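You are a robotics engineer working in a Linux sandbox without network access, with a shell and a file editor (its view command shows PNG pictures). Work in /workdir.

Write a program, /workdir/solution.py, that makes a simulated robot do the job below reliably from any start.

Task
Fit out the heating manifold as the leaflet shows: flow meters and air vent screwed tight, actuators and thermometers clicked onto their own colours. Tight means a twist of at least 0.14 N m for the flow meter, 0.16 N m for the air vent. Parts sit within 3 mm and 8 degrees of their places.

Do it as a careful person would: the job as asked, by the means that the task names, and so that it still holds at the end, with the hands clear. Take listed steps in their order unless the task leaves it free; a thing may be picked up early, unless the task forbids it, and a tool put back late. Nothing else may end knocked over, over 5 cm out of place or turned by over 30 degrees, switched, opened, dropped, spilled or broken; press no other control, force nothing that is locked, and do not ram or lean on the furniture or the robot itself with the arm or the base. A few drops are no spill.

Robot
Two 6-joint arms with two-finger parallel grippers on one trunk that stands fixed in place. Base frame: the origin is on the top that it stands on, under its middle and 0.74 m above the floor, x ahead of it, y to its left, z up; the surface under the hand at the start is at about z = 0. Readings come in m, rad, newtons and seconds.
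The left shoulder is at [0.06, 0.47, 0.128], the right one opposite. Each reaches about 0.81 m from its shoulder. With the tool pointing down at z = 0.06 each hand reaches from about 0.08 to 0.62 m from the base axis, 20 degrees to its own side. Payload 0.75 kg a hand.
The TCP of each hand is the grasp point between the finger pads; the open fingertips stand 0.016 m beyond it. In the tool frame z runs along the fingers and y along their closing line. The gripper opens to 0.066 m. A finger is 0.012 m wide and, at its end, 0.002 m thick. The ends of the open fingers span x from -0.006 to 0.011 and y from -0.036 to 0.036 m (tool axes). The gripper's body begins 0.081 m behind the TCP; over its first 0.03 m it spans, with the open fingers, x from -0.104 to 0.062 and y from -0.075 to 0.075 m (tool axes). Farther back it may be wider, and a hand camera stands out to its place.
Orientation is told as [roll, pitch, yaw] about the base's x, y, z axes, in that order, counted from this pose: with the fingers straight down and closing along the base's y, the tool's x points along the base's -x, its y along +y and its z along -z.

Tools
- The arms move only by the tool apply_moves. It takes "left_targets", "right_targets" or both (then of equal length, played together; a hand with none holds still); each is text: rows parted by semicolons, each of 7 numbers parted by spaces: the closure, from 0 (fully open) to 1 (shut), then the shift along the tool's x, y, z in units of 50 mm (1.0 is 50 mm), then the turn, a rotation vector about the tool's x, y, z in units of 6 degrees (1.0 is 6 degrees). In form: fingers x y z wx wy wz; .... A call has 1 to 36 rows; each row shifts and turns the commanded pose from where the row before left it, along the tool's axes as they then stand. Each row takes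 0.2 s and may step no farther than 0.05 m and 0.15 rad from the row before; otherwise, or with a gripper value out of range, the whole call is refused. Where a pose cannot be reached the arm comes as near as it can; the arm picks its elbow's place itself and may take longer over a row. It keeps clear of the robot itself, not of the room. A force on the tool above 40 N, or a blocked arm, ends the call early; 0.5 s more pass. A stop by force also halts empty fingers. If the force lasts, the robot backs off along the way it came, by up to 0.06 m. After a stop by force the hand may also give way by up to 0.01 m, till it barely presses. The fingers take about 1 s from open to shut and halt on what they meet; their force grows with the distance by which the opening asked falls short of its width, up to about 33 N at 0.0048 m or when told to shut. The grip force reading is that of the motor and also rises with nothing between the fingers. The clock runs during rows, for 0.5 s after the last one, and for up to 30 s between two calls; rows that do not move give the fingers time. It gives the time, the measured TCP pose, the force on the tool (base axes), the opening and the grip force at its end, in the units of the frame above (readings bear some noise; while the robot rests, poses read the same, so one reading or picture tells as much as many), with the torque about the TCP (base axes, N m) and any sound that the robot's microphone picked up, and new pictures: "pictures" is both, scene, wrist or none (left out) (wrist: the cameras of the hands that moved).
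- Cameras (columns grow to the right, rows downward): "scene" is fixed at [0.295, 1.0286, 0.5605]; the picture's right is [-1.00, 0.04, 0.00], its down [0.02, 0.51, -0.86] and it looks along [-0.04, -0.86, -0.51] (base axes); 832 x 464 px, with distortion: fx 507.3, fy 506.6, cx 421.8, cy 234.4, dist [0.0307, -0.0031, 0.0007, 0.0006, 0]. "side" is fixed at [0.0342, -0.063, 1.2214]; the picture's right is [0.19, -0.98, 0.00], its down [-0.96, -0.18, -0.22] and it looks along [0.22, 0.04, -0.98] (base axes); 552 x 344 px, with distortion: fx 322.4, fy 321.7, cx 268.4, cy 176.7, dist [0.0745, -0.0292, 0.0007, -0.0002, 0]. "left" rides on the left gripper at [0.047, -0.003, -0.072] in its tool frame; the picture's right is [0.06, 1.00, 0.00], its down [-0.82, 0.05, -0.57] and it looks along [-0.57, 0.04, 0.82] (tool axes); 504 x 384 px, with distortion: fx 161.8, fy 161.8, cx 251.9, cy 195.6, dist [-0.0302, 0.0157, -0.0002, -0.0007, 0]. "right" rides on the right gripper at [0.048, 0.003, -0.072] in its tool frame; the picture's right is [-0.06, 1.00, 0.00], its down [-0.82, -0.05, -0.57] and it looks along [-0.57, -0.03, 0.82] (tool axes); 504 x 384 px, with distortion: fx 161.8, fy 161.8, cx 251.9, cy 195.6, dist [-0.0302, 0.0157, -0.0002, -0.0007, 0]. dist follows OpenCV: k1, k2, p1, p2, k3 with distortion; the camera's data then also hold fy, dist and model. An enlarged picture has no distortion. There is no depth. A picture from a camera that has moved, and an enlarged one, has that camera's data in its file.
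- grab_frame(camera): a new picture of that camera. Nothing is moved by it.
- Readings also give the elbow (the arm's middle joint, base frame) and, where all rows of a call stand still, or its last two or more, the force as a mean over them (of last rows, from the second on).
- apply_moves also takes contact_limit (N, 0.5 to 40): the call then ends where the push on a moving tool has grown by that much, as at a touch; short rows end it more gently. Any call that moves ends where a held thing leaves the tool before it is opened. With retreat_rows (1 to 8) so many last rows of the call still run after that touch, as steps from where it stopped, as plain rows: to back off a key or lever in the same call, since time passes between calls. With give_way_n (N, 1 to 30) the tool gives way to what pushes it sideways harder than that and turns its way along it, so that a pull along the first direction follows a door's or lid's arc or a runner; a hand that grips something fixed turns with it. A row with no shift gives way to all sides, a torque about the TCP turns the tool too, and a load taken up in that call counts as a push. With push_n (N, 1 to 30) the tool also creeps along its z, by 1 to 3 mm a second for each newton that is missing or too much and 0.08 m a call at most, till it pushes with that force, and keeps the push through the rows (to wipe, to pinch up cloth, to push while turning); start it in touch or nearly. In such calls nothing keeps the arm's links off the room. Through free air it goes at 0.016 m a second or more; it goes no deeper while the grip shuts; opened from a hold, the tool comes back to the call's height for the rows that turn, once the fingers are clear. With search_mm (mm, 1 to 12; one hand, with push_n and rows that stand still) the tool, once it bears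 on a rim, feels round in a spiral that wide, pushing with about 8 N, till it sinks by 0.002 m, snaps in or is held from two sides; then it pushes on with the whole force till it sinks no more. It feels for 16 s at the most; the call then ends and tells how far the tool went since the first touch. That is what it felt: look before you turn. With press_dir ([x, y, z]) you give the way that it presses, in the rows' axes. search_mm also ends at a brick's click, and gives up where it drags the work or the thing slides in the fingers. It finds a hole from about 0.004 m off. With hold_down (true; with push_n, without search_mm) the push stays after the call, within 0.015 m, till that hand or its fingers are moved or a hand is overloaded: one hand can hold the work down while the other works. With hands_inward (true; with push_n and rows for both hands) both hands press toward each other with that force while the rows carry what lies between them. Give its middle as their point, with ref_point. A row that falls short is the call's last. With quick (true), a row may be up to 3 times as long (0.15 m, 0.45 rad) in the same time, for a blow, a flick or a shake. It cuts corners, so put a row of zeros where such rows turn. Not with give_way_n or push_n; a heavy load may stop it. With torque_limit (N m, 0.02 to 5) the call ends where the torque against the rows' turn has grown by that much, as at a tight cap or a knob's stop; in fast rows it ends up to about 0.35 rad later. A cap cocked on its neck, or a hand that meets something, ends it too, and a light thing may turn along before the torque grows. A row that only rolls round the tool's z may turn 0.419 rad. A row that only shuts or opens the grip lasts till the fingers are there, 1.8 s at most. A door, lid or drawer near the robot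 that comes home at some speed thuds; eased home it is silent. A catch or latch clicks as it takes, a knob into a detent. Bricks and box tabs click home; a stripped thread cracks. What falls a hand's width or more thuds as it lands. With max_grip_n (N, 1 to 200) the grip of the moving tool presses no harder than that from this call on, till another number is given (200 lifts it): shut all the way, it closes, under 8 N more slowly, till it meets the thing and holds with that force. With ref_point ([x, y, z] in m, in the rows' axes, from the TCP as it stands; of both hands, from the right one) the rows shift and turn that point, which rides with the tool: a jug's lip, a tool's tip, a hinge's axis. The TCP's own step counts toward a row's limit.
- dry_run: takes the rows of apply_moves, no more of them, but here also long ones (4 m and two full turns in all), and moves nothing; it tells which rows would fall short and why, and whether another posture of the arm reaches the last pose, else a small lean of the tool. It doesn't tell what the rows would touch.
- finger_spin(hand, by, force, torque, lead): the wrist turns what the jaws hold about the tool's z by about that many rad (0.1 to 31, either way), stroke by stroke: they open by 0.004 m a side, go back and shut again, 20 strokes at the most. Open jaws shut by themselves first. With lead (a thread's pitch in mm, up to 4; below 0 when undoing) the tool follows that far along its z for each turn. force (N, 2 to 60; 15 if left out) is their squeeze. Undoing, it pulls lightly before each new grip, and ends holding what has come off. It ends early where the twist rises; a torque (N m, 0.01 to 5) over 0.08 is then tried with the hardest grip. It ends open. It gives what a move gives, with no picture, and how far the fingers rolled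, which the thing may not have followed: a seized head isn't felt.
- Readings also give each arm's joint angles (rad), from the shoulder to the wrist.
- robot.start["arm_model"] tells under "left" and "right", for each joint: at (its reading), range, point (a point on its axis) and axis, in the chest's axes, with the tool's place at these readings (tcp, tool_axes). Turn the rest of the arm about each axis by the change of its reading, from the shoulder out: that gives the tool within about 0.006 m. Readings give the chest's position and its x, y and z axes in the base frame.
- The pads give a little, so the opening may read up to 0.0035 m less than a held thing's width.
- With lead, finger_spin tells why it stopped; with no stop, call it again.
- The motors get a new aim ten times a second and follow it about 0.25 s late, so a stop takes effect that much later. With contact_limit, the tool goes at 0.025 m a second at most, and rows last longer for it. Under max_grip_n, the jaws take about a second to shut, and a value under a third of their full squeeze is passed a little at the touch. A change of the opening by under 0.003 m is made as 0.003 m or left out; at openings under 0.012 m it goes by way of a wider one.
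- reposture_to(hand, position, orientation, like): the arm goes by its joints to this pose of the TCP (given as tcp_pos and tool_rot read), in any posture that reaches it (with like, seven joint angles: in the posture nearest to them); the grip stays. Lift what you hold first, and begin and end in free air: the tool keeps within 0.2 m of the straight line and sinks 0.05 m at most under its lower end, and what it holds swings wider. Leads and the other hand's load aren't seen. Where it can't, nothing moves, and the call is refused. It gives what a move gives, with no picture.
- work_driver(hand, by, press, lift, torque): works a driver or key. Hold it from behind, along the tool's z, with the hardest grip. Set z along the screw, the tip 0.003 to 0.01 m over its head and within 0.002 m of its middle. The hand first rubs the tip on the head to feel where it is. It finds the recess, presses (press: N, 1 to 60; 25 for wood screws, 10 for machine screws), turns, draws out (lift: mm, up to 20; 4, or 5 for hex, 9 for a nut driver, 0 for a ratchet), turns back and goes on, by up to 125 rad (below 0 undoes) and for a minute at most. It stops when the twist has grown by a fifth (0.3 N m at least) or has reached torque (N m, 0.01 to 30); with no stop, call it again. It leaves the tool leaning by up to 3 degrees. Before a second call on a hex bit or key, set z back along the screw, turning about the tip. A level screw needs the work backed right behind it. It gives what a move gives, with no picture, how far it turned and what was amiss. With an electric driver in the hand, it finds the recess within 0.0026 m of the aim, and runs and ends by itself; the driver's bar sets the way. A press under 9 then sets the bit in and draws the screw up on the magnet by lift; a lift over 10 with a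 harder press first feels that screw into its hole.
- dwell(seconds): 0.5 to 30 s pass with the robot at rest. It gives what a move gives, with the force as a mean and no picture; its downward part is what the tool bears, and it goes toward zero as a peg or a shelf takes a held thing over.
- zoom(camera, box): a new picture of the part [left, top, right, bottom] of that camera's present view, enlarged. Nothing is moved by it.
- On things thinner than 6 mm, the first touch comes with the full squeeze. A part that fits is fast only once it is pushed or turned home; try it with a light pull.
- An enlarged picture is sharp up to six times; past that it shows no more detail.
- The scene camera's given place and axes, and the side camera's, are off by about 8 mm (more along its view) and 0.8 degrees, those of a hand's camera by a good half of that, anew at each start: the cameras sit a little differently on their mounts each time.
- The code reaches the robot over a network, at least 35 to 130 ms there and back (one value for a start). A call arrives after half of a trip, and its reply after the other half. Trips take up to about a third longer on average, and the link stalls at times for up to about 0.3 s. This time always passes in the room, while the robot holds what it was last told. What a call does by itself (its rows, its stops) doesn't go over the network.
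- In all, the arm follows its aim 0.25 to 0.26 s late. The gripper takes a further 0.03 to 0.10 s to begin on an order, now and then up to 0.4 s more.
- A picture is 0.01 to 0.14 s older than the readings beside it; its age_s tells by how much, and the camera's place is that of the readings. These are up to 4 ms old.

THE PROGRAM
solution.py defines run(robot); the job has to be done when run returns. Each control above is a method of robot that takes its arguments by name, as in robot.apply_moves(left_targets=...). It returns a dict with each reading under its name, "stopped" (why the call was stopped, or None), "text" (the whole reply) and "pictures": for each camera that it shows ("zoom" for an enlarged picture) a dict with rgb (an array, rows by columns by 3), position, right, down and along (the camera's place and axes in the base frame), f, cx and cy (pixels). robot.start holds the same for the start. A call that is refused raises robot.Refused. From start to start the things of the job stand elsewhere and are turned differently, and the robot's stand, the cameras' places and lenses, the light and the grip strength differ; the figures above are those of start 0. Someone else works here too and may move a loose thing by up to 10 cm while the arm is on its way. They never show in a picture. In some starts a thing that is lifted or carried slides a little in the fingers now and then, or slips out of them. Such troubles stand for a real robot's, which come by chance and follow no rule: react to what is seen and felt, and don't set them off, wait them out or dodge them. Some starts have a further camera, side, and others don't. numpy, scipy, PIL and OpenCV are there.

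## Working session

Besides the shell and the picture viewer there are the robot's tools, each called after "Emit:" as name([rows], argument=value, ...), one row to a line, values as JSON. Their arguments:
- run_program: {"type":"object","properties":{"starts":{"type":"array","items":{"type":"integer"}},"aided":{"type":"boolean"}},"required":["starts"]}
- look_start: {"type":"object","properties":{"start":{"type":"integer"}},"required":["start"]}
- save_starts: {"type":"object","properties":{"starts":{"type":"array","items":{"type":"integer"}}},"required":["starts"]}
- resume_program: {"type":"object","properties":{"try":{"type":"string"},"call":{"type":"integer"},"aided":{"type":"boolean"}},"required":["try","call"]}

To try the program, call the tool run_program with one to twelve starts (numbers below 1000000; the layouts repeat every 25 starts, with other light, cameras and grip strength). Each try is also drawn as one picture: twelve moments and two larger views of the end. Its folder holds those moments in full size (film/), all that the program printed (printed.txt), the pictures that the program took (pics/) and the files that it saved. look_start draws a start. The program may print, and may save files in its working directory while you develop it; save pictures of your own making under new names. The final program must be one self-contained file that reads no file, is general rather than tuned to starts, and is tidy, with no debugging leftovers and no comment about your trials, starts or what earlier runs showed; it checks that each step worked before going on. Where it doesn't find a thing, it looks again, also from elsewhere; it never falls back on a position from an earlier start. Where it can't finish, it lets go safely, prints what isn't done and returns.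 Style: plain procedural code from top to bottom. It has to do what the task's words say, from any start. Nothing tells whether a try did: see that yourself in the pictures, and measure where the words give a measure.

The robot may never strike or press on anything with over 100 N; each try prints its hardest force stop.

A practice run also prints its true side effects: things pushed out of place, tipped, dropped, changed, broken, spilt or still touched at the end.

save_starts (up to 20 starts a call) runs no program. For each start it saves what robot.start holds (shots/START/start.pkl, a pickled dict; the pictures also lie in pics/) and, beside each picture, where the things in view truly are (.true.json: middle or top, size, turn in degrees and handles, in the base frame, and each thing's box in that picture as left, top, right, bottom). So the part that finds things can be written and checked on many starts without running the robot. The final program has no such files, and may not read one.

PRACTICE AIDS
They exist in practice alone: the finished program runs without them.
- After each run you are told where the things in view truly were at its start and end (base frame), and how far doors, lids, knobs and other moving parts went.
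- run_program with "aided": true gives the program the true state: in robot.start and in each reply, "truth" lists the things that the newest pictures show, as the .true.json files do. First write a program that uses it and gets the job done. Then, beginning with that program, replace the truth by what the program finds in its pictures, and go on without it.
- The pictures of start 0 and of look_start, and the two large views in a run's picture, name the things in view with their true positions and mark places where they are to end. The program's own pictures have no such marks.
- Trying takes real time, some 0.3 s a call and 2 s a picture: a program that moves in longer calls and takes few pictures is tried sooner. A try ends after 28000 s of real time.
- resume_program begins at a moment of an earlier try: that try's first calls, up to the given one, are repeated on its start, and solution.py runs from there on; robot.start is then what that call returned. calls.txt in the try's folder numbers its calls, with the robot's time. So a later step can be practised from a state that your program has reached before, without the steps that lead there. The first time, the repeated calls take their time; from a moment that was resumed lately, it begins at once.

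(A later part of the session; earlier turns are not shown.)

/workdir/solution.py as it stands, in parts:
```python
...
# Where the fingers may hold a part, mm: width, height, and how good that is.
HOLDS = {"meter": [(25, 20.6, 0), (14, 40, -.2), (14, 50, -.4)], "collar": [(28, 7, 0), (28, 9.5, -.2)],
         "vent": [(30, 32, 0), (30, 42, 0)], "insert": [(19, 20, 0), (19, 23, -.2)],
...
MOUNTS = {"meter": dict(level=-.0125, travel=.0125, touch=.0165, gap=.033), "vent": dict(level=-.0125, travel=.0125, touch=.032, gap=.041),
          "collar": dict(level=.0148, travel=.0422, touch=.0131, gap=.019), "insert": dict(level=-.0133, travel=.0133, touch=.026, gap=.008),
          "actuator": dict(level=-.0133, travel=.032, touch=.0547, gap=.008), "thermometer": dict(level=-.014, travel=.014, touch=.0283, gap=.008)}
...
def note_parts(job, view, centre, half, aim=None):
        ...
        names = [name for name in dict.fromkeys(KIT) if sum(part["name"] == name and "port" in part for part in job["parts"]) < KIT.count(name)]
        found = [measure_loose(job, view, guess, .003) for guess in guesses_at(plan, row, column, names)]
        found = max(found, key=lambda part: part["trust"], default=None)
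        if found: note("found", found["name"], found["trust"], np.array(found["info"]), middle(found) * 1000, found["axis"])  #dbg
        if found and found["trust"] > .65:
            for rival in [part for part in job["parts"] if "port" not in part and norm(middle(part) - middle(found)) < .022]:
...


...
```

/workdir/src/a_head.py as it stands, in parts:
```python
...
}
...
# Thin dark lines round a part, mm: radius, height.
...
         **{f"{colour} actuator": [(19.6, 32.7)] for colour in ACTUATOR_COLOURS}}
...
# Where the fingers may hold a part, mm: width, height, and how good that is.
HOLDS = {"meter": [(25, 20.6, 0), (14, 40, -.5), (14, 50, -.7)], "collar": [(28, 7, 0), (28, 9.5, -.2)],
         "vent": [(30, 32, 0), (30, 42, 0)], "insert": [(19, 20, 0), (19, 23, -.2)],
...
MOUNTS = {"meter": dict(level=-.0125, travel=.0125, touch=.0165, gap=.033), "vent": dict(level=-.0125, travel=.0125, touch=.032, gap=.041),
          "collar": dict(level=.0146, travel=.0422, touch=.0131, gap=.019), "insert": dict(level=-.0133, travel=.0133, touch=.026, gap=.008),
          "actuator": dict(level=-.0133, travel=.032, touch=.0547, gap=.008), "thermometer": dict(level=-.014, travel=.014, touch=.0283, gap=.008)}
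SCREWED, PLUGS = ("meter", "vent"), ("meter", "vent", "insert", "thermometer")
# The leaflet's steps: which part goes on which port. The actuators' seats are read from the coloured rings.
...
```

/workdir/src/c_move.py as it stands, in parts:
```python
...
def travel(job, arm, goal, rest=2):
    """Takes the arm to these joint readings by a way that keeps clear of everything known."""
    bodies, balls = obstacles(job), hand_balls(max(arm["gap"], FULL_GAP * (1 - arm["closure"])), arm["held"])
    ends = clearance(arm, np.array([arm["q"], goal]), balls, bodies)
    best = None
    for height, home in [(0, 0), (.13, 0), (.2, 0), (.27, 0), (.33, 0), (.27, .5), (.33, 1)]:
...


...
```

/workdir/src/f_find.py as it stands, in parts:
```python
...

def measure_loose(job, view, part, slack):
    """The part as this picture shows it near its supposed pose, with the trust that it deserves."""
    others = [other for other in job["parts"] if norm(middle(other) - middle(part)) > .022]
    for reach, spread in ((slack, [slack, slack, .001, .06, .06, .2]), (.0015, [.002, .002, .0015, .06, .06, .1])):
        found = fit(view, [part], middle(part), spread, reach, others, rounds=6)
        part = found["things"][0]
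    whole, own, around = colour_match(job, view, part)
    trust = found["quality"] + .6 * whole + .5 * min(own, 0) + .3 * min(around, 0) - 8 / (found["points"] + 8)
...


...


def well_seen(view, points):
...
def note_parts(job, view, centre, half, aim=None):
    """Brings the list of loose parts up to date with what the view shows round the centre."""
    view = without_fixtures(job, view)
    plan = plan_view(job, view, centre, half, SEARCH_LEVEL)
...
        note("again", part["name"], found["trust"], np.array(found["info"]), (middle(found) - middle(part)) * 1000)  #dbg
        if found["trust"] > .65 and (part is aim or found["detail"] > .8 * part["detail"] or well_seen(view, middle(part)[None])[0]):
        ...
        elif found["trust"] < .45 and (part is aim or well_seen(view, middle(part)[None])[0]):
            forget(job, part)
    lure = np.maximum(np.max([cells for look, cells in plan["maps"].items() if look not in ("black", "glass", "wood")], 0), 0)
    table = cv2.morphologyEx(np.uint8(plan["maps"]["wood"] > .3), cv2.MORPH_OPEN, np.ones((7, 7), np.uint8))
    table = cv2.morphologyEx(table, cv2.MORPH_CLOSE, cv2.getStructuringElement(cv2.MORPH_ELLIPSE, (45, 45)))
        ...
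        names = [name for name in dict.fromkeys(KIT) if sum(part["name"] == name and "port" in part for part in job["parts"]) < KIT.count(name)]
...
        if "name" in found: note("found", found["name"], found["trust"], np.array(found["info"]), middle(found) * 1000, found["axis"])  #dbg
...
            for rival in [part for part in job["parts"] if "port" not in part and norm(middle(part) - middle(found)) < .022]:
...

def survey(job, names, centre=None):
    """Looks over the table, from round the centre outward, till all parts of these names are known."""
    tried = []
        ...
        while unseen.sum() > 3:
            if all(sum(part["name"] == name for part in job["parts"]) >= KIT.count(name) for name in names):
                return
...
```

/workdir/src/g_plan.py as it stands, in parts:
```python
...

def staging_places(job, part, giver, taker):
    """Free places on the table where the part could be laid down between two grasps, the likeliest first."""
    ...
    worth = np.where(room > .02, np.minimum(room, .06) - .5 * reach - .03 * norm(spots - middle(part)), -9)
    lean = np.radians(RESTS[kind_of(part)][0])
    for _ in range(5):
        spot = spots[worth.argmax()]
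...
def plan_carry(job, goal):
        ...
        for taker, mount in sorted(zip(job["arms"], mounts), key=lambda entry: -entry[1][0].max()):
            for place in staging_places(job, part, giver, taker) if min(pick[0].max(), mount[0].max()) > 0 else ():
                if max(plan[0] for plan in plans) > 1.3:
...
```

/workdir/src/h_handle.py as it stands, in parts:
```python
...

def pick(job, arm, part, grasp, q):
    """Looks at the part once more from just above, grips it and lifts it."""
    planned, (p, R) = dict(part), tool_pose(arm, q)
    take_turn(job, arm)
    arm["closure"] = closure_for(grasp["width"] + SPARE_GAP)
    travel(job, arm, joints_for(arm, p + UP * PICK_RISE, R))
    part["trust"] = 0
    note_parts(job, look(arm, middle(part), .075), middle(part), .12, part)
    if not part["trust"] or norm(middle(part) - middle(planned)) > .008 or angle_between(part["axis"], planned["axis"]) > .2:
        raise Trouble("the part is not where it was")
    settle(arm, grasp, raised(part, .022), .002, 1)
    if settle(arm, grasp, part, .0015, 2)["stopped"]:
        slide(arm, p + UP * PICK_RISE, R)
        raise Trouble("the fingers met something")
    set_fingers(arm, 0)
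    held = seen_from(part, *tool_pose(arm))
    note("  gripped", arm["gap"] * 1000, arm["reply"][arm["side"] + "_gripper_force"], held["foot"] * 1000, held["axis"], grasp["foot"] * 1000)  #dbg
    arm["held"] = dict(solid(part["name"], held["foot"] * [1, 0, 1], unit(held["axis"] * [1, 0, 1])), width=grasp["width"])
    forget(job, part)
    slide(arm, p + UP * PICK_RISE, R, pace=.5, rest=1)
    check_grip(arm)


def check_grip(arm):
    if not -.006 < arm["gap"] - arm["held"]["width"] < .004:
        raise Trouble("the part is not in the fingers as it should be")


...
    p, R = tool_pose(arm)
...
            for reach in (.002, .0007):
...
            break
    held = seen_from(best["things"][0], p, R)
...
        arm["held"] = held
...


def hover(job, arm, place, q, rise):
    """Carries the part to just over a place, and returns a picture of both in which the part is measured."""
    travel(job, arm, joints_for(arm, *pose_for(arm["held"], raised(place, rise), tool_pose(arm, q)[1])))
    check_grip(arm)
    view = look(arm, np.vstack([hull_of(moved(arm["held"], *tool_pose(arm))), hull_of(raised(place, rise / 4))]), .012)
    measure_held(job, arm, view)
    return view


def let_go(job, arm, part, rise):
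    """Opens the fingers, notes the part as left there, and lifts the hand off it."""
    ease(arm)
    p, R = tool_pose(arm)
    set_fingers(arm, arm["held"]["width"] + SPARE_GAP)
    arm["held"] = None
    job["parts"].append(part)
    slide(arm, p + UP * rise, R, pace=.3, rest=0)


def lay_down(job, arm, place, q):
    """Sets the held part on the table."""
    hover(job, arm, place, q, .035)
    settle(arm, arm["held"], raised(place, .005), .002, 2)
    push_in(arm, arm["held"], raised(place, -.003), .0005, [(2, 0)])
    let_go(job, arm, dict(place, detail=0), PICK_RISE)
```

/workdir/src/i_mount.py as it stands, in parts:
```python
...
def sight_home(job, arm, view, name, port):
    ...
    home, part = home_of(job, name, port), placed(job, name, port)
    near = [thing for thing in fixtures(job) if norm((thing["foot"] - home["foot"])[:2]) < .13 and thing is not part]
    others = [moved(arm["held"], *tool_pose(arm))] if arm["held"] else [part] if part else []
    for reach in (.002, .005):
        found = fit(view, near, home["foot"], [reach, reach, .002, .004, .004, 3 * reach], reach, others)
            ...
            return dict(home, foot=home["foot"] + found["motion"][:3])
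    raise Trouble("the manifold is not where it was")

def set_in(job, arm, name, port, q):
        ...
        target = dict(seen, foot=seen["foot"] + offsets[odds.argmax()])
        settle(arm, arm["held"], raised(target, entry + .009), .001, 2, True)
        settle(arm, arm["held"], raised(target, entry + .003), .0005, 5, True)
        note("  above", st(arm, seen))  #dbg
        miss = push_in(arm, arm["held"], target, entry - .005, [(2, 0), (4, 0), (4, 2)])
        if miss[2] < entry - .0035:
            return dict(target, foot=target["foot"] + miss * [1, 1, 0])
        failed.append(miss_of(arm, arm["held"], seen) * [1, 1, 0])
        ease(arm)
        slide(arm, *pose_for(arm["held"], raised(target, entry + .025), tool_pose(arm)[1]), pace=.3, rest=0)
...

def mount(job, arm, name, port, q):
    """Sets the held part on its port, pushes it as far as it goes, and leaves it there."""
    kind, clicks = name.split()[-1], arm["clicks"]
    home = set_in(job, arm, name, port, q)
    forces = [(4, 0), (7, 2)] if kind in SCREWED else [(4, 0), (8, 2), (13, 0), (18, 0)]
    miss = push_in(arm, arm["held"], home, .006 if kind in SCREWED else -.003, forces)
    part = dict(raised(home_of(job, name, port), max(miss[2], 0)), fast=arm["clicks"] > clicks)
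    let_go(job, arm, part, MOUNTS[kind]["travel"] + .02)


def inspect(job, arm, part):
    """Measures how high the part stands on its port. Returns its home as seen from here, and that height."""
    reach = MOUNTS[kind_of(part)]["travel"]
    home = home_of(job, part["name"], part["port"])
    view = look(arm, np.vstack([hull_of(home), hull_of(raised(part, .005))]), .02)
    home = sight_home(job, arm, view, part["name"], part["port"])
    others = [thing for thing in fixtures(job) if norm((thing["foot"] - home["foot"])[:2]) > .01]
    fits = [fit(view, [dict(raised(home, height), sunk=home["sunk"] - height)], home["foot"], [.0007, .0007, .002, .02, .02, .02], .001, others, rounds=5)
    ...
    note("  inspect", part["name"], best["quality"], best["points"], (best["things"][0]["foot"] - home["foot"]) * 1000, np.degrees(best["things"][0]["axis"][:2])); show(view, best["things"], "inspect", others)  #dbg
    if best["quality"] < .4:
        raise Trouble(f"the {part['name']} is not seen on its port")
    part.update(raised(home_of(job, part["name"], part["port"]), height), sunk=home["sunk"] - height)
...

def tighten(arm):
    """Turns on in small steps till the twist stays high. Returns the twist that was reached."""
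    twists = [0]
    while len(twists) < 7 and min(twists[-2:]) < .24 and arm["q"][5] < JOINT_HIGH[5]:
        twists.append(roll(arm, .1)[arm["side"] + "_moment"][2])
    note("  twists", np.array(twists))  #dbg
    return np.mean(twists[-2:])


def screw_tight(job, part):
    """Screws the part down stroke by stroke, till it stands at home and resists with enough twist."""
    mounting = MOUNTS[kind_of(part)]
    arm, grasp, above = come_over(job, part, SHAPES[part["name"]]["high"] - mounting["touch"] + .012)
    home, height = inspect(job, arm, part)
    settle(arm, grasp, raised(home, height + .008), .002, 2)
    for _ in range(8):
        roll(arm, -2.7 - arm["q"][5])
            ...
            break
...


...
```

View /tmp/a.png

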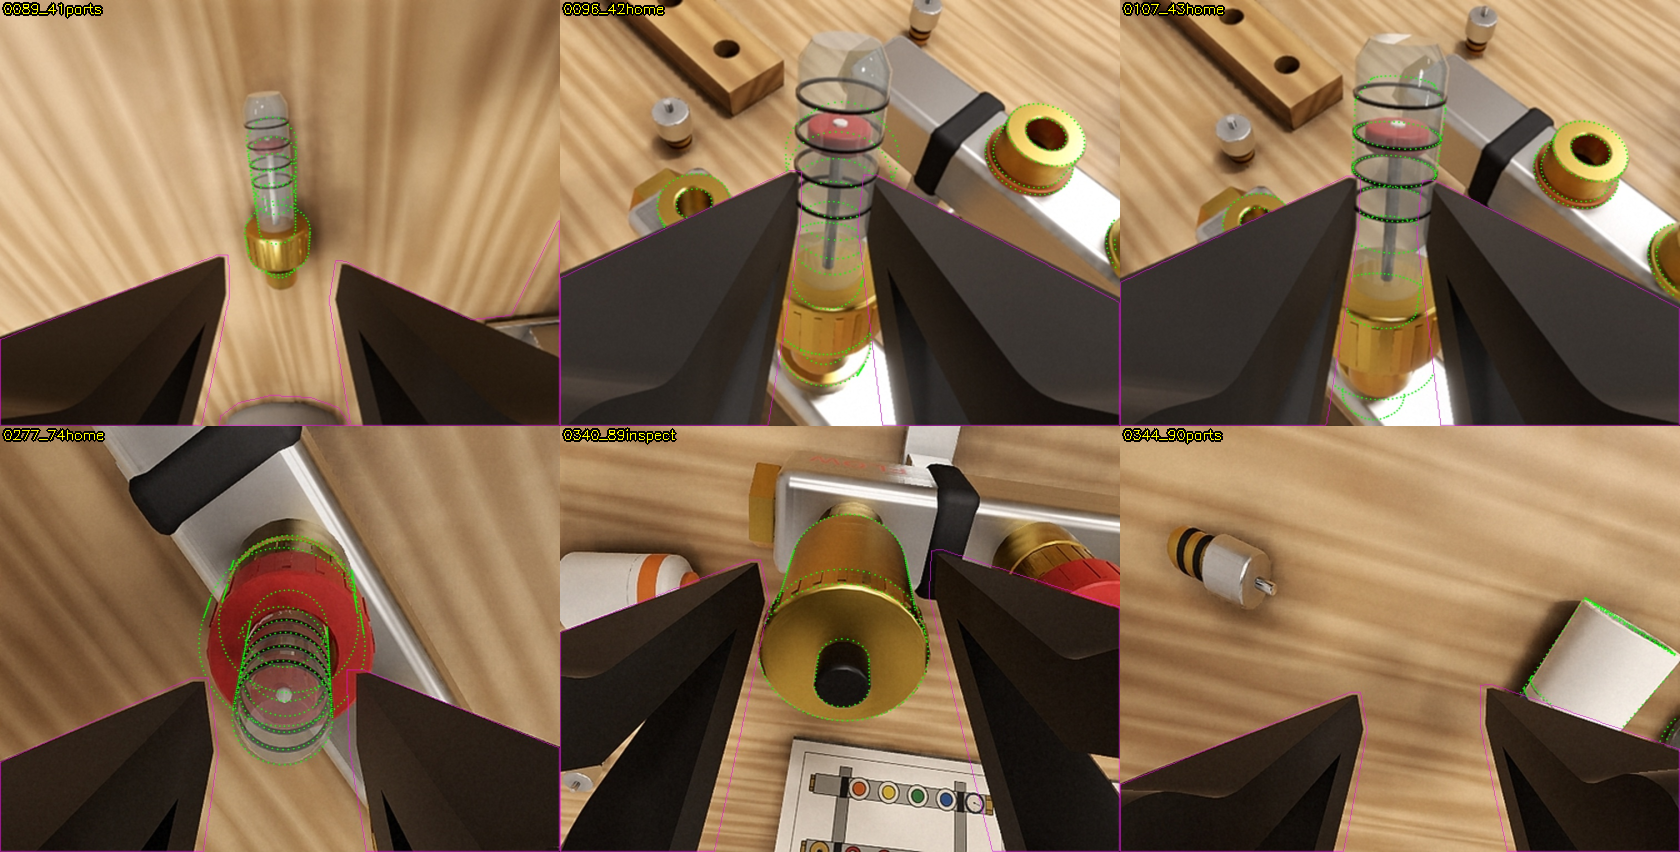

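```bash
cd /workdir && cat > ed.py <<'E'
def sub(f,a,b,n=1):
    t=open('/workdir/src/'+f).read(); assert a in t,(f,a); open('/workdir/src/'+f,'w').write(t.replace(a,b) if n==0 else t.replace(a,b,n))
def fn(f,name,text):
    """replaces a whole top-level function"""
    import re
    t=open('/workdir/src/'+f).read(); i=t.index('def '+name+'(') if t.startswith('def '+name+'(') else t.index('\ndef '+name+'(')+1
    m=re.search(r'\n\n\n(?=\S)|\n*\Z',t[i:]); j=i+m.start()
    open('/workdir/src/'+f,'w').write(t[:i]+text.strip('\n')+t[j:])
E
python3 - <<'E'
from ed import *
sub('a_head.py','''# Thin dark lines round a part, mm: radius, height.
LINES = {"flow meter": [(6.9, height) for height in (43.4, 49.4, 55.4, 61.4)],''','''PROFILES["collared meter"] = (PROFILES["flow meter"][:12] + [(r, z + 27.1, "red") for r, z, _ in PROFILES["collar"][1:6]]
                              + [(7, 40.25, "glass")] + PROFILES["flow meter"][13:])
# Thin dark lines round a part, mm: radius, height.
LINES = {**{name: [(6.9, height) for height in (43.4, 49.4, 55.4, 61.4)] for name in ("flow meter", "collared meter")},''')
sub('a_head.py','(14, 40, -.2), (14, 50, -.4)','(14, 40, -.5), (14, 50, -.7)')
sub('a_head.py','"collar": dict(level=.0148, travel=.0422','"collar": dict(level=.0146, travel=.0422')
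fn('f_find.py','measure_loose','''
def measure_loose(job, view, part, slack):
    """The part as this picture shows it near its supposed pose, with the trust that it deserves."""
    others = [other for other in job["parts"] if norm(middle(other) - middle(part)) > .022]
    for reach, spread in ((slack, [slack, slack, .001, .06, .06, .2]), (.0015, [.002, .002, .0015, .06, .06, .1])):
        found = fit(view, [part], middle(part), spread, reach, others, rounds=6)
        part = found["things"][0]
    whole, own, around = colour_match(job, view, part)
    trust = found["quality"] + .6 * whole + .5 * min(own, 0) + .3 * min(around, 0) - 8 / (found["points"] + 8)
    part = dict(part, info=(found["quality"], found["points"], whole, own, around))  #dbg
    return dict(part, trust=trust, detail=view["f"] / norm(middle(part) - view["p"]))


def best_of(job, view, guesses, slack):
    """The guess that the picture bears out best. A middling one is tried again a little along its axis."""
    found = [measure_loose(job, view, guess, slack) for guess in guesses]
    for part in sorted(found, key=lambda part: -part["trust"])[:2]:
        if part["trust"] > .4 and max(other["trust"] for other in found) < 1.05 and abs(part["axis"][2]) < .7:
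            found += [measure_loose(job, view, dict(part, foot=part["foot"] + part["axis"] * [shift, shift, 0]), .002) for shift in (-.006, .006)]
    return max(found, key=lambda part: part["trust"], default=dict(trust=-1))
''')
sub('f_find.py','''    view = without_fixtures(job, view)
    for part in [part for part in job["parts"] if "port" not in part and in_sight(view, part)]:
        found = measure_loose(job, view, part, .004)
''','''    view = without_fixtures(job, view)
    plan = plan_view(job, view, centre, half, SEARCH_LEVEL)
    for part in [part for part in job["parts"] if "port" not in part and in_sight(view, part)]:
        found = best_of(job, view, [part], .004)
        column, row = np.round((middle(part)[:2] - plan["corner"]) / CELL).astype(int)
        if found["trust"] < 1 and (part is aim or well_seen(view, middle(part)[None])[0]) and 0 <= min(row, column) <= max(row, column) < len(plan["seen"]):
            found = best_of(job, view, [found] + guesses_at(plan, row, column, [part["name"]]), .003)
''')
sub('f_find.py','''            forget(job, part)
    plan = plan_view(job, view, centre, half, SEARCH_LEVEL)
''','''            forget(job, part)
''')
sub('f_find.py','''        found = [measure_loose(job, view, guess, .003) for guess in guesses_at(plan, row, column, names)]
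        found = max(found, key=lambda part: part["trust"], default=None)
        if found: note(''','''        found = best_of(job, view, guesses_at(plan, row, column, names), .003)
        if "name" in found: note(''')
sub('f_find.py','if found and found["trust"] > .65:','if found["trust"] > .65:')
fn('h_handle.py','measure_held','''
def measure_held(arm, view):
    """Finds how the part lies in the fingers, searching wider if it has slid or swung."""
    p, R = tool_pose(arm)
    pad, best = p + R @ [.002, 0, .006], dict(things=[moved(arm["held"], p, R)], quality=0)
    for slips, swings in [([0], [0]), ([-.006, .006], [0]), (np.arange(-3, 4) * .004, np.arange(-4, 5) * .2), ([-.006, -.003, .003, .006], [-.1, 0, .1])]:
        held = best["things"][0] if len(swings) == 3 else moved(arm["held"], p, R)
        for slip, swing in zip(*grid(slips, swings)):
            spin = turn(R[:, 1] * swing)
            found = dict(things=[moved(held, pad - spin @ (pad - held["axis"] * slip), spin)])
            for reach in (.002, .0007):
                found = fit(view, found["things"], pad, [.003, .001, .003, .03, .1, .03], reach, axes=R, rounds=5)
            best = max(best, found, key=lambda found: found["quality"])
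        if best["quality"] > .65:
            break
    held = seen_from(best["things"][0], p, R)
    note("  held", best["quality"], best.get("points"), (held["foot"] - arm["held"]["foot"]) * 1000, np.degrees(np.cross(arm["held"]["axis"], held["axis"])))  #dbg
    if best["quality"] > .4:
        arm["held"] = held
    return best["quality"] > .4
''')
E
cat > /tmp/k.py <<'E'
calls,views,view=load('026'); job=pickle.load(open(rdir('026')+'/job_86.pkl','rb'))
arm,v=view(89); part=min(loose_parts(job,'flow meter'),key=lambda p:norm(middle(p)-[.033,.216,0])); t=time.time(); note_parts(job,v,middle(part),.12,part); print(time.time()-t)
arm,v=view(96); t=time.time(); measure_held(arm,v); print(time.time()-t); show(v,[moved(arm['held'],*tool_pose(arm))],'held')
job=pickle.load(open(rdir('026')+'/job_342.pkl','rb'))
arm,v=view(344); part=min(loose_parts(job,'valve insert'),key=lambda p:norm(middle(p)-[.328,-.392,0])); c=middle(part); note_parts(job,v,c,.12,part)
pl=plan_view(job,without_fixtures(job,v),c,.12,SEARCH_LEVEL); print(v['p'],c)
cv2.imwrite('/tmp/rp/dbg/0344_99plan.jpg',np.uint8(np.dstack([pl['maps']['wood'],pl['maps']['brass'],pl['maps']['grey']])*127+128))
dbg('0089* 0096* 0344*',4,450)
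E
rm -rf /tmp/rp; ./rx /tmp/k.py; cat /tmp/rp/out.txt
```

```text
0.3996148109436035
3.1556737422943115
[ 0.28 -0.4   0.16] [ 0.33 -0.39  0.02]
[89] again red thermometer -1.000 [0. 0. 0. 0. 0.] [0. 0. 0.]
[89] again flow meter 1.150 [  0.72 254.     0.77   0.     0.79] [-2.23  0.16 -7.47]
[96]   held 0.696 332 [ -2.13  -0.49 -10.16] [  0.44 -24.58   0.78]
[344] again blue actuator 1.042 [  0.68 163.     0.84  -0.19   0.75] [-1.27  0.37  1.63]
[344] again orange actuator -0.986 [0.   0.   0.02 0.   0.78] [0. 0. 0.]
[344] again valve insert -0.605 [ 0.05 96.   -0.96  0.    0.75] [ 1.41 -0.02  0.16]
```

View /tmp/a.png

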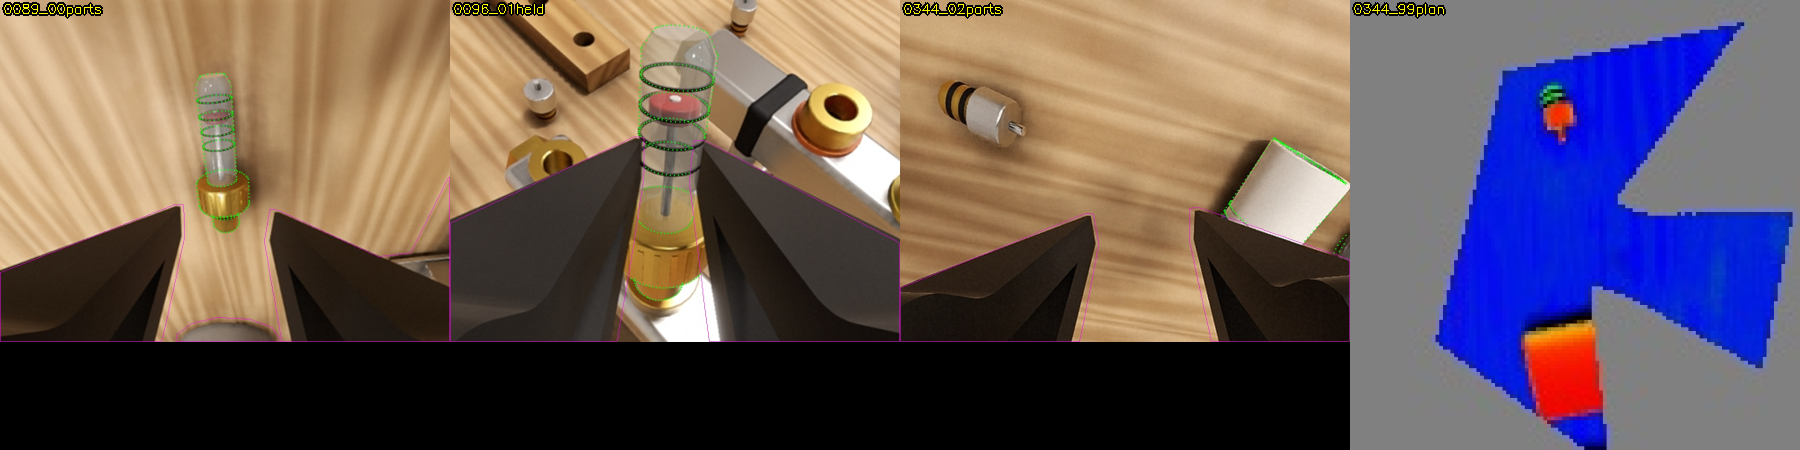

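```bash
cd /workdir && python3 - <<'E'
from ed import *
fn('h_handle.py','settle','''
def settle(arm, held, goal, aside, above, tries):
    """Brings the foot of what the tool holds to the goal, correcting for what the joints' friction leaves.

    It is there when it is no farther aside or above than this, nor a millimetre too low.
    """
    p, R = pose_for(held, goal, tool_pose(arm)[1])
    for _ in range(tries):
        reply = slide(arm, p, R, rest=1, pace=.5)
        miss = miss_of(arm, held, goal)
        note("  settle", miss * 1000)  #dbg
        if reply["stopped"]:
            raise Trouble(f"the hand was stopped: {reply['stopped']}")
        if norm(miss[:2]) < aside and -max(.001, above / 2) < miss[2] < above:
            break
''')
fn('h_handle.py','push_in','''
def push_in(arm, held, goal, depth, stride, forces):
    """Pushes what the tool holds down toward the goal till it is this near or clicks.

    The next of the forces, each a push and a sideways shake, is only used while it sticks.
    """
    R, slack, level = tool_pose(arm)[1], arm["aim"] - arm["q"], 0
    slack[1] = JOINT_PLAY[1]
    slack = np.clip(slack, -JOINT_PLAY, JOINT_PLAY)
    miss = miss_of(arm, held, goal)
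    while miss[2] > depth and level < len(forces):
        q = joints_for(arm, *pose_for(held, raised(goal, max(miss[2] - stride, 0)), R)) + slack
        if np.isnan(q).any():
            raise Trouble("the place is out of reach")
        force, shake = forces[level]
        angles = np.arange(6) * 2.6 + level
        sideways = np.column_stack([np.cos(angles), np.sin(angles), 0 * angles])[:6 * (shake > 0)] * shake
        reply = press(arm, q, held["foot"], np.vstack([sideways, np.zeros(3)]) - UP * force)
        before, miss = miss, miss_of(arm, held, goal)
        note("  push", force, shake, st(arm, goal, held))  #dbg
        if reply["stopped"] or "click" in reply["text"]:
            break
        level += before[2] - miss[2] < .0015
    return miss
''')
fn('h_handle.py','pick','''
def pick(job, arm, part, grasp, q):
    """Looks at the part once more from just above, grips it and lifts it."""
    planned, (p, R) = dict(part), tool_pose(arm, q)
    take_turn(job, arm)
    arm["closure"] = closure_for(grasp["width"] + SPARE_GAP)
    job["scene"] = middle(part)
    travel(job, arm, joints_for(arm, p + UP * PICK_RISE, R))
    part["trust"] = 0
    note_parts(job, look(arm, middle(part), .075), middle(part), .12, part)
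    if part["trust"] < .85 - .1 * part.get("failures", 0):
        part["failures"] = part.get("failures", 0) + 1
        raise Trouble("the part is not seen where it was")
    if norm(middle(part) - middle(planned)) > .008 or angle_between(part["axis"], planned["axis"]) > .2:
        raise Trouble("the part has moved")
    part["failures"] = part.get("failures", 0) + 1
    settle(arm, grasp, raised(part, .022), .002, .01, 1)
    settle(arm, grasp, part, .0015, .002, 3)
    set_fingers(arm, 0)
    held = seen_from(part, *tool_pose(arm))
    note("  gripped", arm["gap"] * 1000, arm["reply"][arm["side"] + "_gripper_force"], held["foot"] * 1000, held["axis"], grasp["foot"] * 1000)  #dbg
    arm["held"] = dict(solid(part["name"], held["foot"] * [1, 0, 1], unit(held["axis"] * [1, 0, 1])), width=grasp["width"])
    forget(job, part)
    check_grip(arm)
    slide(arm, p + UP * PICK_RISE, R, pace=.5, rest=1)
    check_grip(arm)
''')
fn('h_handle.py','check_grip','''
def has_grip(arm):
    return -.005 < arm["gap"] - arm["held"]["width"] < .004


def check_grip(arm):
    if not has_grip(arm):
        raise Trouble("the part is not in the fingers as it should be")


def as_grasp(held):
    axis = unit(held["axis"] * [1, 0, 1])
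    return dict(held, R=np.column_stack([np.cross([0, 1, 0], axis), [0, 1, 0], axis]))
''')
fn('h_handle.py','hover','''
def hover(job, arm, place, q, rise):
    """Carries the part to just over a place and measures it there. Returns the picture of both.

    If the part has shifted in the fingers, the hand's way of holding it there is chosen anew.
    """
    for _ in range(3):
        goal = joints_for(arm, *pose_for(arm["held"], raised(place, rise), tool_pose(arm, q)[1]))
        travel(job, arm, goal)
        check_grip(arm)
        before = arm["held"]
        view = look(arm, np.vstack([hull_of(moved(before, *tool_pose(arm))), hull_of(raised(place, rise / 4))]), .012)
        if not measure_held(arm, view):
            raise Trouble("the part is not seen in the fingers")
        if norm(arm["held"]["foot"] - before["foot"]) < .004 and angle_between(arm["held"]["axis"], before["axis"]) < .1:
            return view
        scores, joints = ways_to_hold(arm, place, rise, bodies_round(job, place), [as_grasp(arm["held"])])
        if scores[0] < 0:
            break
        q = joints[0]
    raise Trouble("the part has shifted too far in the fingers")
''')
fn('h_handle.py','lay_down','''
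def lay_down(job, arm, place, q):
    """Sets the held part on the table."""
    hover(job, arm, place, q, .035)
    settle(arm, arm["held"], raised(place, .005), .002, .004, 2)
    push_in(arm, arm["held"], raised(place, -.003), .0005, .002, [(2, 0)])
    let_go(job, arm, dict(place, detail=0), PICK_RISE)


def put_back(job, arm):
    """Sets the held part on a free spot of the table as it happens to be held, and lets go of it."""
    held = moved(arm["held"], *tool_pose(arm))
    for lean in np.radians([*RESTS[kind_of(held)], 0, 45]):
        for place in staging_places(job, held, arm, arm, lean):
            scores, joints = ways_to_hold(arm, place, .04, obstacles(job), [as_grasp(arm["held"])])
            if scores[0] > 0:
                travel(job, arm, joints_for(arm, *pose_for(arm["held"], raised(place, .04), tool_pose(arm, joints[0])[1])))
                push_in(arm, arm["held"], raised(place, -.02), .0005, .005, [(2, 0)])
                job["scene"] = middle(place)
                return let_go(job, arm, None, PICK_RISE)
    raise Trouble("no place to put the part back")
''')
sub('h_handle.py','''    job["parts"].append(part)
    slide(arm, p + UP * rise, R, pace=.3, rest=0)''','''    job["parts"] += [part] if part else []
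    slide(arm, p + UP * rise, R, pace=.4, rest=0)''')
sub('g_plan.py','def staging_places(job, part, giver, taker):','def staging_places(job, part, giver, taker, lean):')
sub('g_plan.py','''    lean = np.radians(RESTS[kind_of(part)][0])
    for _ in range(5):''','''    for _ in range(5):''')
sub('g_plan.py','staging_places(job, part, giver, taker) if','staging_places(job, part, giver, taker, np.radians(RESTS[kind_of(part)][0])) if')
sub('c_move.py','''    """Takes the arm to these joint readings by a way that keeps clear of everything known."""
''','''    """Takes the arm to these joint readings by a way that keeps clear of everything known."""
    if joint_margin(goal) < -.06:
        raise Trouble("a pose is out of reach")
''')
fn('i_mount.py','fixtures','''
def fixtures(job, but=None):
    """The ports and the parts on them as they show: an actuator covers its seat, and a collar makes one with its meter."""
    parts = [part for part in job["parts"] if "port" in part and part is not but]
    covered = [part["port"] for part in job["parts"] if "port" in part and kind_of(part) == "actuator"]
    collared = [part["port"] for part in job["parts"] if "port" in part and kind_of(part) == "collar"]
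    things = [port for k, port in enumerate(ports_at(*job["manifold"])) if k not in covered]
    for part in parts:
        if kind_of(part) == "meter" and part["port"] in collared:
            things.append(dict(part, name="collared meter"))
        elif kind_of(part) == "actuator" or part["port"] not in covered + collared:
            things.append(part)
    return things
''')
sub('i_mount.py','''fixtures(job) if norm((thing["foot"] - home["foot"])[:2]) < .13 and thing is not part]''','''fixtures(job, part) if norm((thing["foot"] - home["foot"])[:2]) < .13]''')
sub('i_mount.py','''[part] if part else []
    for reach''','''[part] if part and name != "collar" else []
    for reach''')
sub('i_mount.py','''        settle(arm, arm["held"], raised(target, entry + .009), .001, 2, True)
        settle(arm, arm["held"], raised(target, entry + .003), .0005, 5, True)''','''        settle(arm, arm["held"], raised(target, entry + .009), .001, .02, 2)
        settle(arm, arm["held"], raised(target, entry + .003), .0006, .02, 5)''')
sub('i_mount.py','entry - .005, [(2, 0)','entry - .005, .002, [(2, 0)')
sub('i_mount.py','''        failed.append(miss_of(arm, arm["held"], seen) * [1, 1, 0])
''','''        check_grip(arm)
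        failed.append(miss_of(arm, arm["held"], seen) * [1, 1, 0])
        q = arm["q"]
''')
fn('i_mount.py','mount','''
def mount(job, arm, name, port, q):
    """Sets the held part on its port, pushes it as far as it goes, and leaves it there."""
    kind, clicks = name.split()[-1], arm["clicks"]
    job["scene"] = home_of(job, name, port)["foot"]
    home = set_in(job, arm, name, port, q)
    if kind in SCREWED:
        miss = push_in(arm, arm["held"], home, .0065, .002, [(4, 0), (7, 2)])
    elif kind == "collar":
        miss = push_in(arm, arm["held"], home, .001, .012, [(4, 0), (8, 2)])
    else:
        miss = push_in(arm, arm["held"], home, -.003, .005, [(4, 0), (8, 2), (13, 0), (18, 0)])
    part = raised(home_of(job, name, port), max(miss[2], 0))
    let_go(job, arm, part, MOUNTS[kind]["travel"] + .02)
    if kind == "collar" or arm["clicks"] > clicks:
        part["fast"] = inspect(job, arm, part)[1] < .0015
''')
fn('i_mount.py','tighten','''
def tighten(arm):
    """Turns on in small steps till the twist stays high. Returns the twist that was reached."""
    twists = [arm["reply"][arm["side"] + "_moment"][2]]
    while len(twists) < 2 or (len(twists) < 8 and min(twists[-2:]) < .24 and arm["q"][5] < JOINT_HIGH[5]):
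        twists.append(roll(arm, .1 if twists[-1] < .3 else .01)[arm["side"] + "_moment"][2])
    note("  twists", np.array(twists))  #dbg
    return np.mean(twists[-2:])
''')
fn('i_mount.py','screw_tight','''
def screw_tight(job, part):
    """Screws the part down stroke by stroke, till it stands at home and resists with enough twist."""
    mounting = MOUNTS[kind_of(part)]
    arm, grasp, above = come_over(job, part, SHAPES[part["name"]]["high"] - mounting["touch"] + .012)
    home, height = inspect(job, arm, part)
    settle(arm, grasp, raised(home, height + .004), .002, .01, 2)
    for stroke in range(8):
        roll(arm, -2.7 - arm["q"][5])
        settle(arm, grasp, raised(home, height + .001), .0013, .0025, 4)
        arm["closure"] = 1
        send(arm, np.zeros((1, 6)))
        note("  grip", st(arm, home, grasp), arm["gap"] * 1000, arm["reply"][arm["side"] + "_gripper_force"])  #dbg
        if not -.014 < arm["gap"] - mounting["gap"] < -.006:
            raise Trouble(f"the fingers do not find the {part['name']}")
        stopped = roll(arm, 2.45 - arm["q"][5], .41 if height > .0016 else .25, torque_limit=.14)["stopped"]
        twist = tighten(arm) if stopped else 0
        height = max(height - THREAD_PITCH * (arm["q"][5] + 2.7) / (2 * np.pi), 0)
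        astray = norm(miss_of(arm, grasp, home)[:2]) > .002
        note("  stroke", st(arm, home, grasp), arm["gap"] * 1000, arm["q"][5], arm["reply"][arm["side"] + "_moment"][2])  #dbg
        arm["closure"] = closure_for(mounting["gap"])
        send(arm, np.zeros((1, 6)))
        if stopped or astray or stroke > 2:
            home, height = inspect(job, arm, part)
            part["fast"] = twist > .2 and height < .0014
            if part["fast"]:
                break
    roll(arm, above[5] - arm["q"][5])
    slide(arm, *tool_pose(arm, above), pace=.5, rest=0)
''')
sub('i_mount.py','''    settle(arm, grasp, raised(home, height + .005), .001, 4, True)
    push_in(arm, grasp, home, -.003, [''','''    settle(arm, grasp, raised(home, height + .005), .001, .01, 4)
    push_in(arm, grasp, home, -.003, .003, [''')
sub('i_mount.py','''    take_turn(job, arm)
    arm["closure"] = closure_for(mounting["gap"])''','''    take_turn(job, arm)
    job["scene"] = part["foot"]
    arm["closure"] = closure_for(mounting["gap"])''')
sub('a_head.py','SCREWED, PLUGS =','THREAD_PITCH = .0015\nSCREWED, PLUGS =')
sub('i_mount.py','''    if best["quality"] < .4:
        raise Trouble''','''    if best["quality"] < .5:
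        raise Trouble''')
sub('i_mount.py','''    raise Trouble("the manifold is not where it was")''','''    job["manifold moved"] = True
    raise Trouble("the manifold is not where it was")''')
sub('f_find.py','''    """Looks over the table, from round the centre outward, till all parts of these names are known."""''','''    """Looks over the table, from round the centre outward, till all parts of the kit are known."""''')
sub('f_find.py','def survey(job, names, centre=None):','def missing(job):\n    return [name for name in dict.fromkeys(KIT) if sum(part["name"] == name for part in job["parts"]) < KIT.count(name)]\n\n\ndef survey(job, centre=None):')
sub('f_find.py','''all(sum(part["name"] == name for part in job["parts"]) >= KIT.count(name) for name in names):''','not missing(job):')
open('src/j_job.py','w').write('''# ---------------------------------------------------------------- recovering

def back_off(job, arm):
    """Takes the hand up and away from the work, and empties it."""
    if arm["pressing"]:
        ease(arm)
    if arm["held"] and arm["gap"] < .006:
        job["scene"], arm["held"] = tool_pose(arm)[0], None
    if not arm["held"] and arm["closure"] == 1:
        set_fingers(arm, arm["gap"] + .01)
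    p = tool_pose(arm)[0]
    follow(arm, [risen(arm, arm["q"], min(p[2] + rise, .19)) for rise in (.015, .03, .06, .1)], pace=.5)
    if arm["held"]:
        put_back(job, arm)


def find_manifold_again(job):
    """Finds the manifold from above by its ports and all that is on them."""
    tried = []
    for arm in job["arms"] * 2:
        centre, R = job["manifold"]
        view = view_from_above(job, arm, centre, .24, .22, tried)
        if not view:
            continue
        starts = [(centre + [x, y, 0], R) for x, y in zip(*grid(*[np.arange(-2, 3) * .01] * 2))]
        starts += [pose_of(ports) for ports in guess_ports(job, view, centre, .11, turn_of(R)[2] + np.radians(np.arange(-21, 22, 3)))]
        fits = []
        for spot, axes in starts:
            motion = np.concatenate([(spot - centre) * [1, 1, 0], turn_of(axes @ R.T) * UP])
            things = [moved(seen_from(thing, centre, R), centre + motion[:3], turn(motion[3:]) @ R) for thing in fixtures(job)]
            found = fit(view, things, centre + motion[:3], [.008, .008, .001, .004, .004, .06], .005, rounds=7)
            fits.append((found["quality"], motion + found["motion"]))
        quality, motion = max(fits, key=lambda entry: entry[0])
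        note("manifold again", quality, motion * 1000)  #dbg
        if quality > .5:
            job["manifold moved"] = False
            return move_manifold(job, centre, motion)
    raise Trouble("the manifold is not found again")


def check_port(job, name, port):
    """Looks whether a part of this name stands on the port, and notes what is so."""
    part, tried = placed(job, name, port) or home_of(job, name, port), []
    forget(job, part)
    job["parts"].append(part)
    for _ in range(2):
        arm = nearer_arm(job, part["foot"])
        view = view_from_above(job, arm, middle(part), .14, .06, tried)
        try:
            if view and inspect(job, arm, part, view) and colour_match(job, view, part)[0] > .2:
                return
        except Trouble:
            pass
    forget(job, part)


def recover(job, name, port):
    """After a mishap, frees the hands and finds out where everything is."""
    for arm in job["arms"]:
        if arm["side"] == job["busy"]:
            back_off(job, arm)
    job["surveyed"] = not missing(job)
    if job["manifold moved"]:
        find_manifold_again(job)
    if placed(job, name, port) or (name in missing(job) and norm((job["scene"] - home_of(job, name, port)["foot"])[:2]) < .04):
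        check_port(job, name, port)
    job["surveyed"] = not missing(job)
    survey(job, job["scene"] * [1, 1, 0])
    job["surveyed"] = True


# ---------------------------------------------------------------- the job

def prepare(job):
    """Calibrates both arms and finds everything on the table."""
    for arm in job["arms"]:
        calibrate_on_manifold(job, arm)
    note(job["manifold"][0] * 1000, "rings", job["rings"].ravel())  #dbg
    find_leaflet(job)
    survey(job)
    job["surveyed"] = True


def steps_of(job):
    """The leaflet's steps, with each actuator on the seat whose ring has its colour."""
    colours = linear_sum_assignment(-job["rings"])[1]
    return [(f"{ACTUATOR_COLOURS[colours[port - 4]]} actuator" if name == "actuator" else name, port) for name, port in STEPS]


def advance(job, name, port):
    """Does the next thing that this step needs."""
    part = placed(job, name, port)
    if part:
        return screw_tight(job, part) if kind_of(part) in SCREWED else press_home(job, part)
    if not loose_parts(job, name):
        raise Trouble(f"no {name} is found")
    home = home_of(job, name, port)
    arm, part, place, grasp, q_pick, q_place = plan_carry(job, home)
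    pick(job, arm, part, grasp, q_pick)
    if place is home:
        mount(job, arm, name, port, q_place)
    else:
        lay_down(job, arm, place, q_place)


def is_done(job, name, port):
    return (placed(job, name, port) or {}).get("fast", False)


def do_step(job, name, port):
    """Works on one step till it is done, recovering from what goes wrong."""
    mishap = None
    for _ in range(14):
        if is_done(job, name, port):
            return
        note("=====", name, port, "t", max(arm["reply"]["time_s"] for arm in job["arms"]), mishap or ""); save_job(job, str(_D["n"]))  #dbg
        try:
            if mishap:
                recover(job, name, port)
                mishap = None
            else:
                advance(job, name, port)
        except (Trouble, job["arms"][0]["robot"].Refused) as trouble:
            mishap = trouble
    if not is_done(job, name, port):
        raise Trouble(f"the {name} could not be fitted: {mishap or 'it does not sit fast'}")


def finish(job):
    """Empties the hands and parks both arms."""
    for arm in job["arms"]:
        try:
            if abs(arm["q"] - PARKED).max() > .1:
                back_off(job, arm)
                travel(job, arm, PARKED)
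        except (Trouble, arm["robot"].Refused) as trouble:
            print(f"The {arm['side']} arm could not be parked: {trouble}.")


def run(robot):
    job = {"arms": [make_arm(robot, side) for side in SHOULDERS], "busy": None, "manifold": None, "manifold moved": False,
           "rings": np.zeros((4, 4)), "parts": [], "surveyed": False, "scene": np.array([.3, 0, 0]),
           "wood": np.array([.23, .38, 5.1]), "leaflet": leaflet_body(np.array([.42, 0, 0]), 0, .45)}
    try:
        prepare(job)
        for name, port in steps_of(job):
            do_step(job, name, port)
    except (Trouble, robot.Refused) as trouble:
        print(f"Stopped: {trouble}.")
    finish(job)
    undone = [name for name, port in steps_of(job) if not is_done(job, name, port)]
    print("Not done: " + ", ".join(undone) + "." if undone else "The manifold is fitted out.")
''')
sub('i_mount.py','def inspect(job, arm, part):','def inspect(job, arm, part, view=None):')
sub('i_mount.py','    view = look(arm, np.vstack([hull_of(home), hull_of(raised(part, .005))]), .02)','    view = view or look(arm, np.vstack([hull_of(home), hull_of(raised(part, .005))]), .02)')
E
cat > dev/x6.py <<'E'
def run(robot):
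    job = load_job(robot, '/workdir/runs/026_start5/job_342.pkl'); job.update({'manifold moved': False, 'scene': np.zeros(3)})
    steps = steps_of(job)
    for k in (12, 16, 17, 18):
        try: do_step(job, *steps[k])
        except Trouble as t: note('FAILED', t)
    finish(job)
E
python3 dev/build.py dev/x6.py; sed -n 340,345p runs/026_start5/calls.txt | cut -c1-100
```

```text
340 634.2 s zoom
341 635.4 s apply_moves
342 637.0 s apply_moves
343 645.0 s apply_moves
344 645.1 s zoom
```

Emit:
resume_program(try="026_start5", call=342)

```text
start 5: the program ran to its end; ended at 1111 s after 268 calls; force stops 0; side effects: none; picture: runs/027_start5/film.png
truly, at the start (base frame, m): locking collar middle [0.507, 0.343, 0.007], turned -106.0 degrees; locking collar middle [0.365, 0.3, 0.007], turned 45.0 degrees; locking collar middle [0.438, 0.353, 0.007], turned -34.0 degrees; locking collar middle [0.409, 0.172, 0.007], turned -94.0 degrees; valve insert middle [0.326, -0.393, 0.016], turned -171.0 degrees; valve insert middle [0.067, -0.202, 0.016], turned 124.0 degrees; valve insert middle [0.239, -0.231, 0.016], turned 106.0 degrees; valve insert middle [0.482, -0.29, 0.016], turned -5.0 degrees; yellow actuator middle [0.026, -0.307, 0.02], turned 81.0 degrees; blue actuator middle [0.33, -0.323, 0.02], turned -11.0 degrees; green actuator middle [0.198, -0.556, 0.02], turned -80.0 degrees; orange actuator middle [0.342, -0.234, 0.02], turned 96.0 degrees; flow meter middle [0.286, 0.498, 0.011], turned -170.0 degrees; flow meter middle [0.034, 0.218, 0.011], turned 160.0 degrees; flow meter middle [0.315, 0.304, 0.011], turned -25.0 degrees; flow meter middle [0.376, 0.524, 0.011], turned -23.0 degrees
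truly, at the end (base frame, m): locking collar middle [0.507, 0.343, 0.007], turned -106.0 degrees; locking collar middle [0.279, -0.079, 0.113], turned 104.0 degrees; locking collar middle [0.438, 0.353, 0.007], turned -34.0 degrees; locking collar middle [0.409, 0.172, 0.007], turned -94.0 degrees; valve insert middle [0.318, -0.454, 0.01], turned 173.0 degrees; valve insert middle [0.067, -0.202, 0.016], turned 124.0 degrees; valve insert middle [0.239, -0.231, 0.016], turned 106.0 degrees; valve insert middle [0.169, -0.079, 0.095], turned 47.0 degrees; yellow actuator middle [0.026, -0.307, 0.02], turned 81.0 degrees; blue actuator middle [0.33, -0.323, 0.02], turned -11.0 degrees; green actuator middle [0.198, -0.556, 0.02], turned -80.0 degrees; orange actuator middle [0.169, -0.079, 0.108], turned -134.0 degrees; flow meter middle [0.286, 0.498, 0.011], turned -170.0 degrees; flow meter middle [0.279, -0.08, 0.114], turned 16.0 degrees; flow meter middle [0.315, 0.304, 0.011], turned -25.0 degrees; flow meter middle [0.279, -0.025, 0.114], turned 59.0 degrees
```

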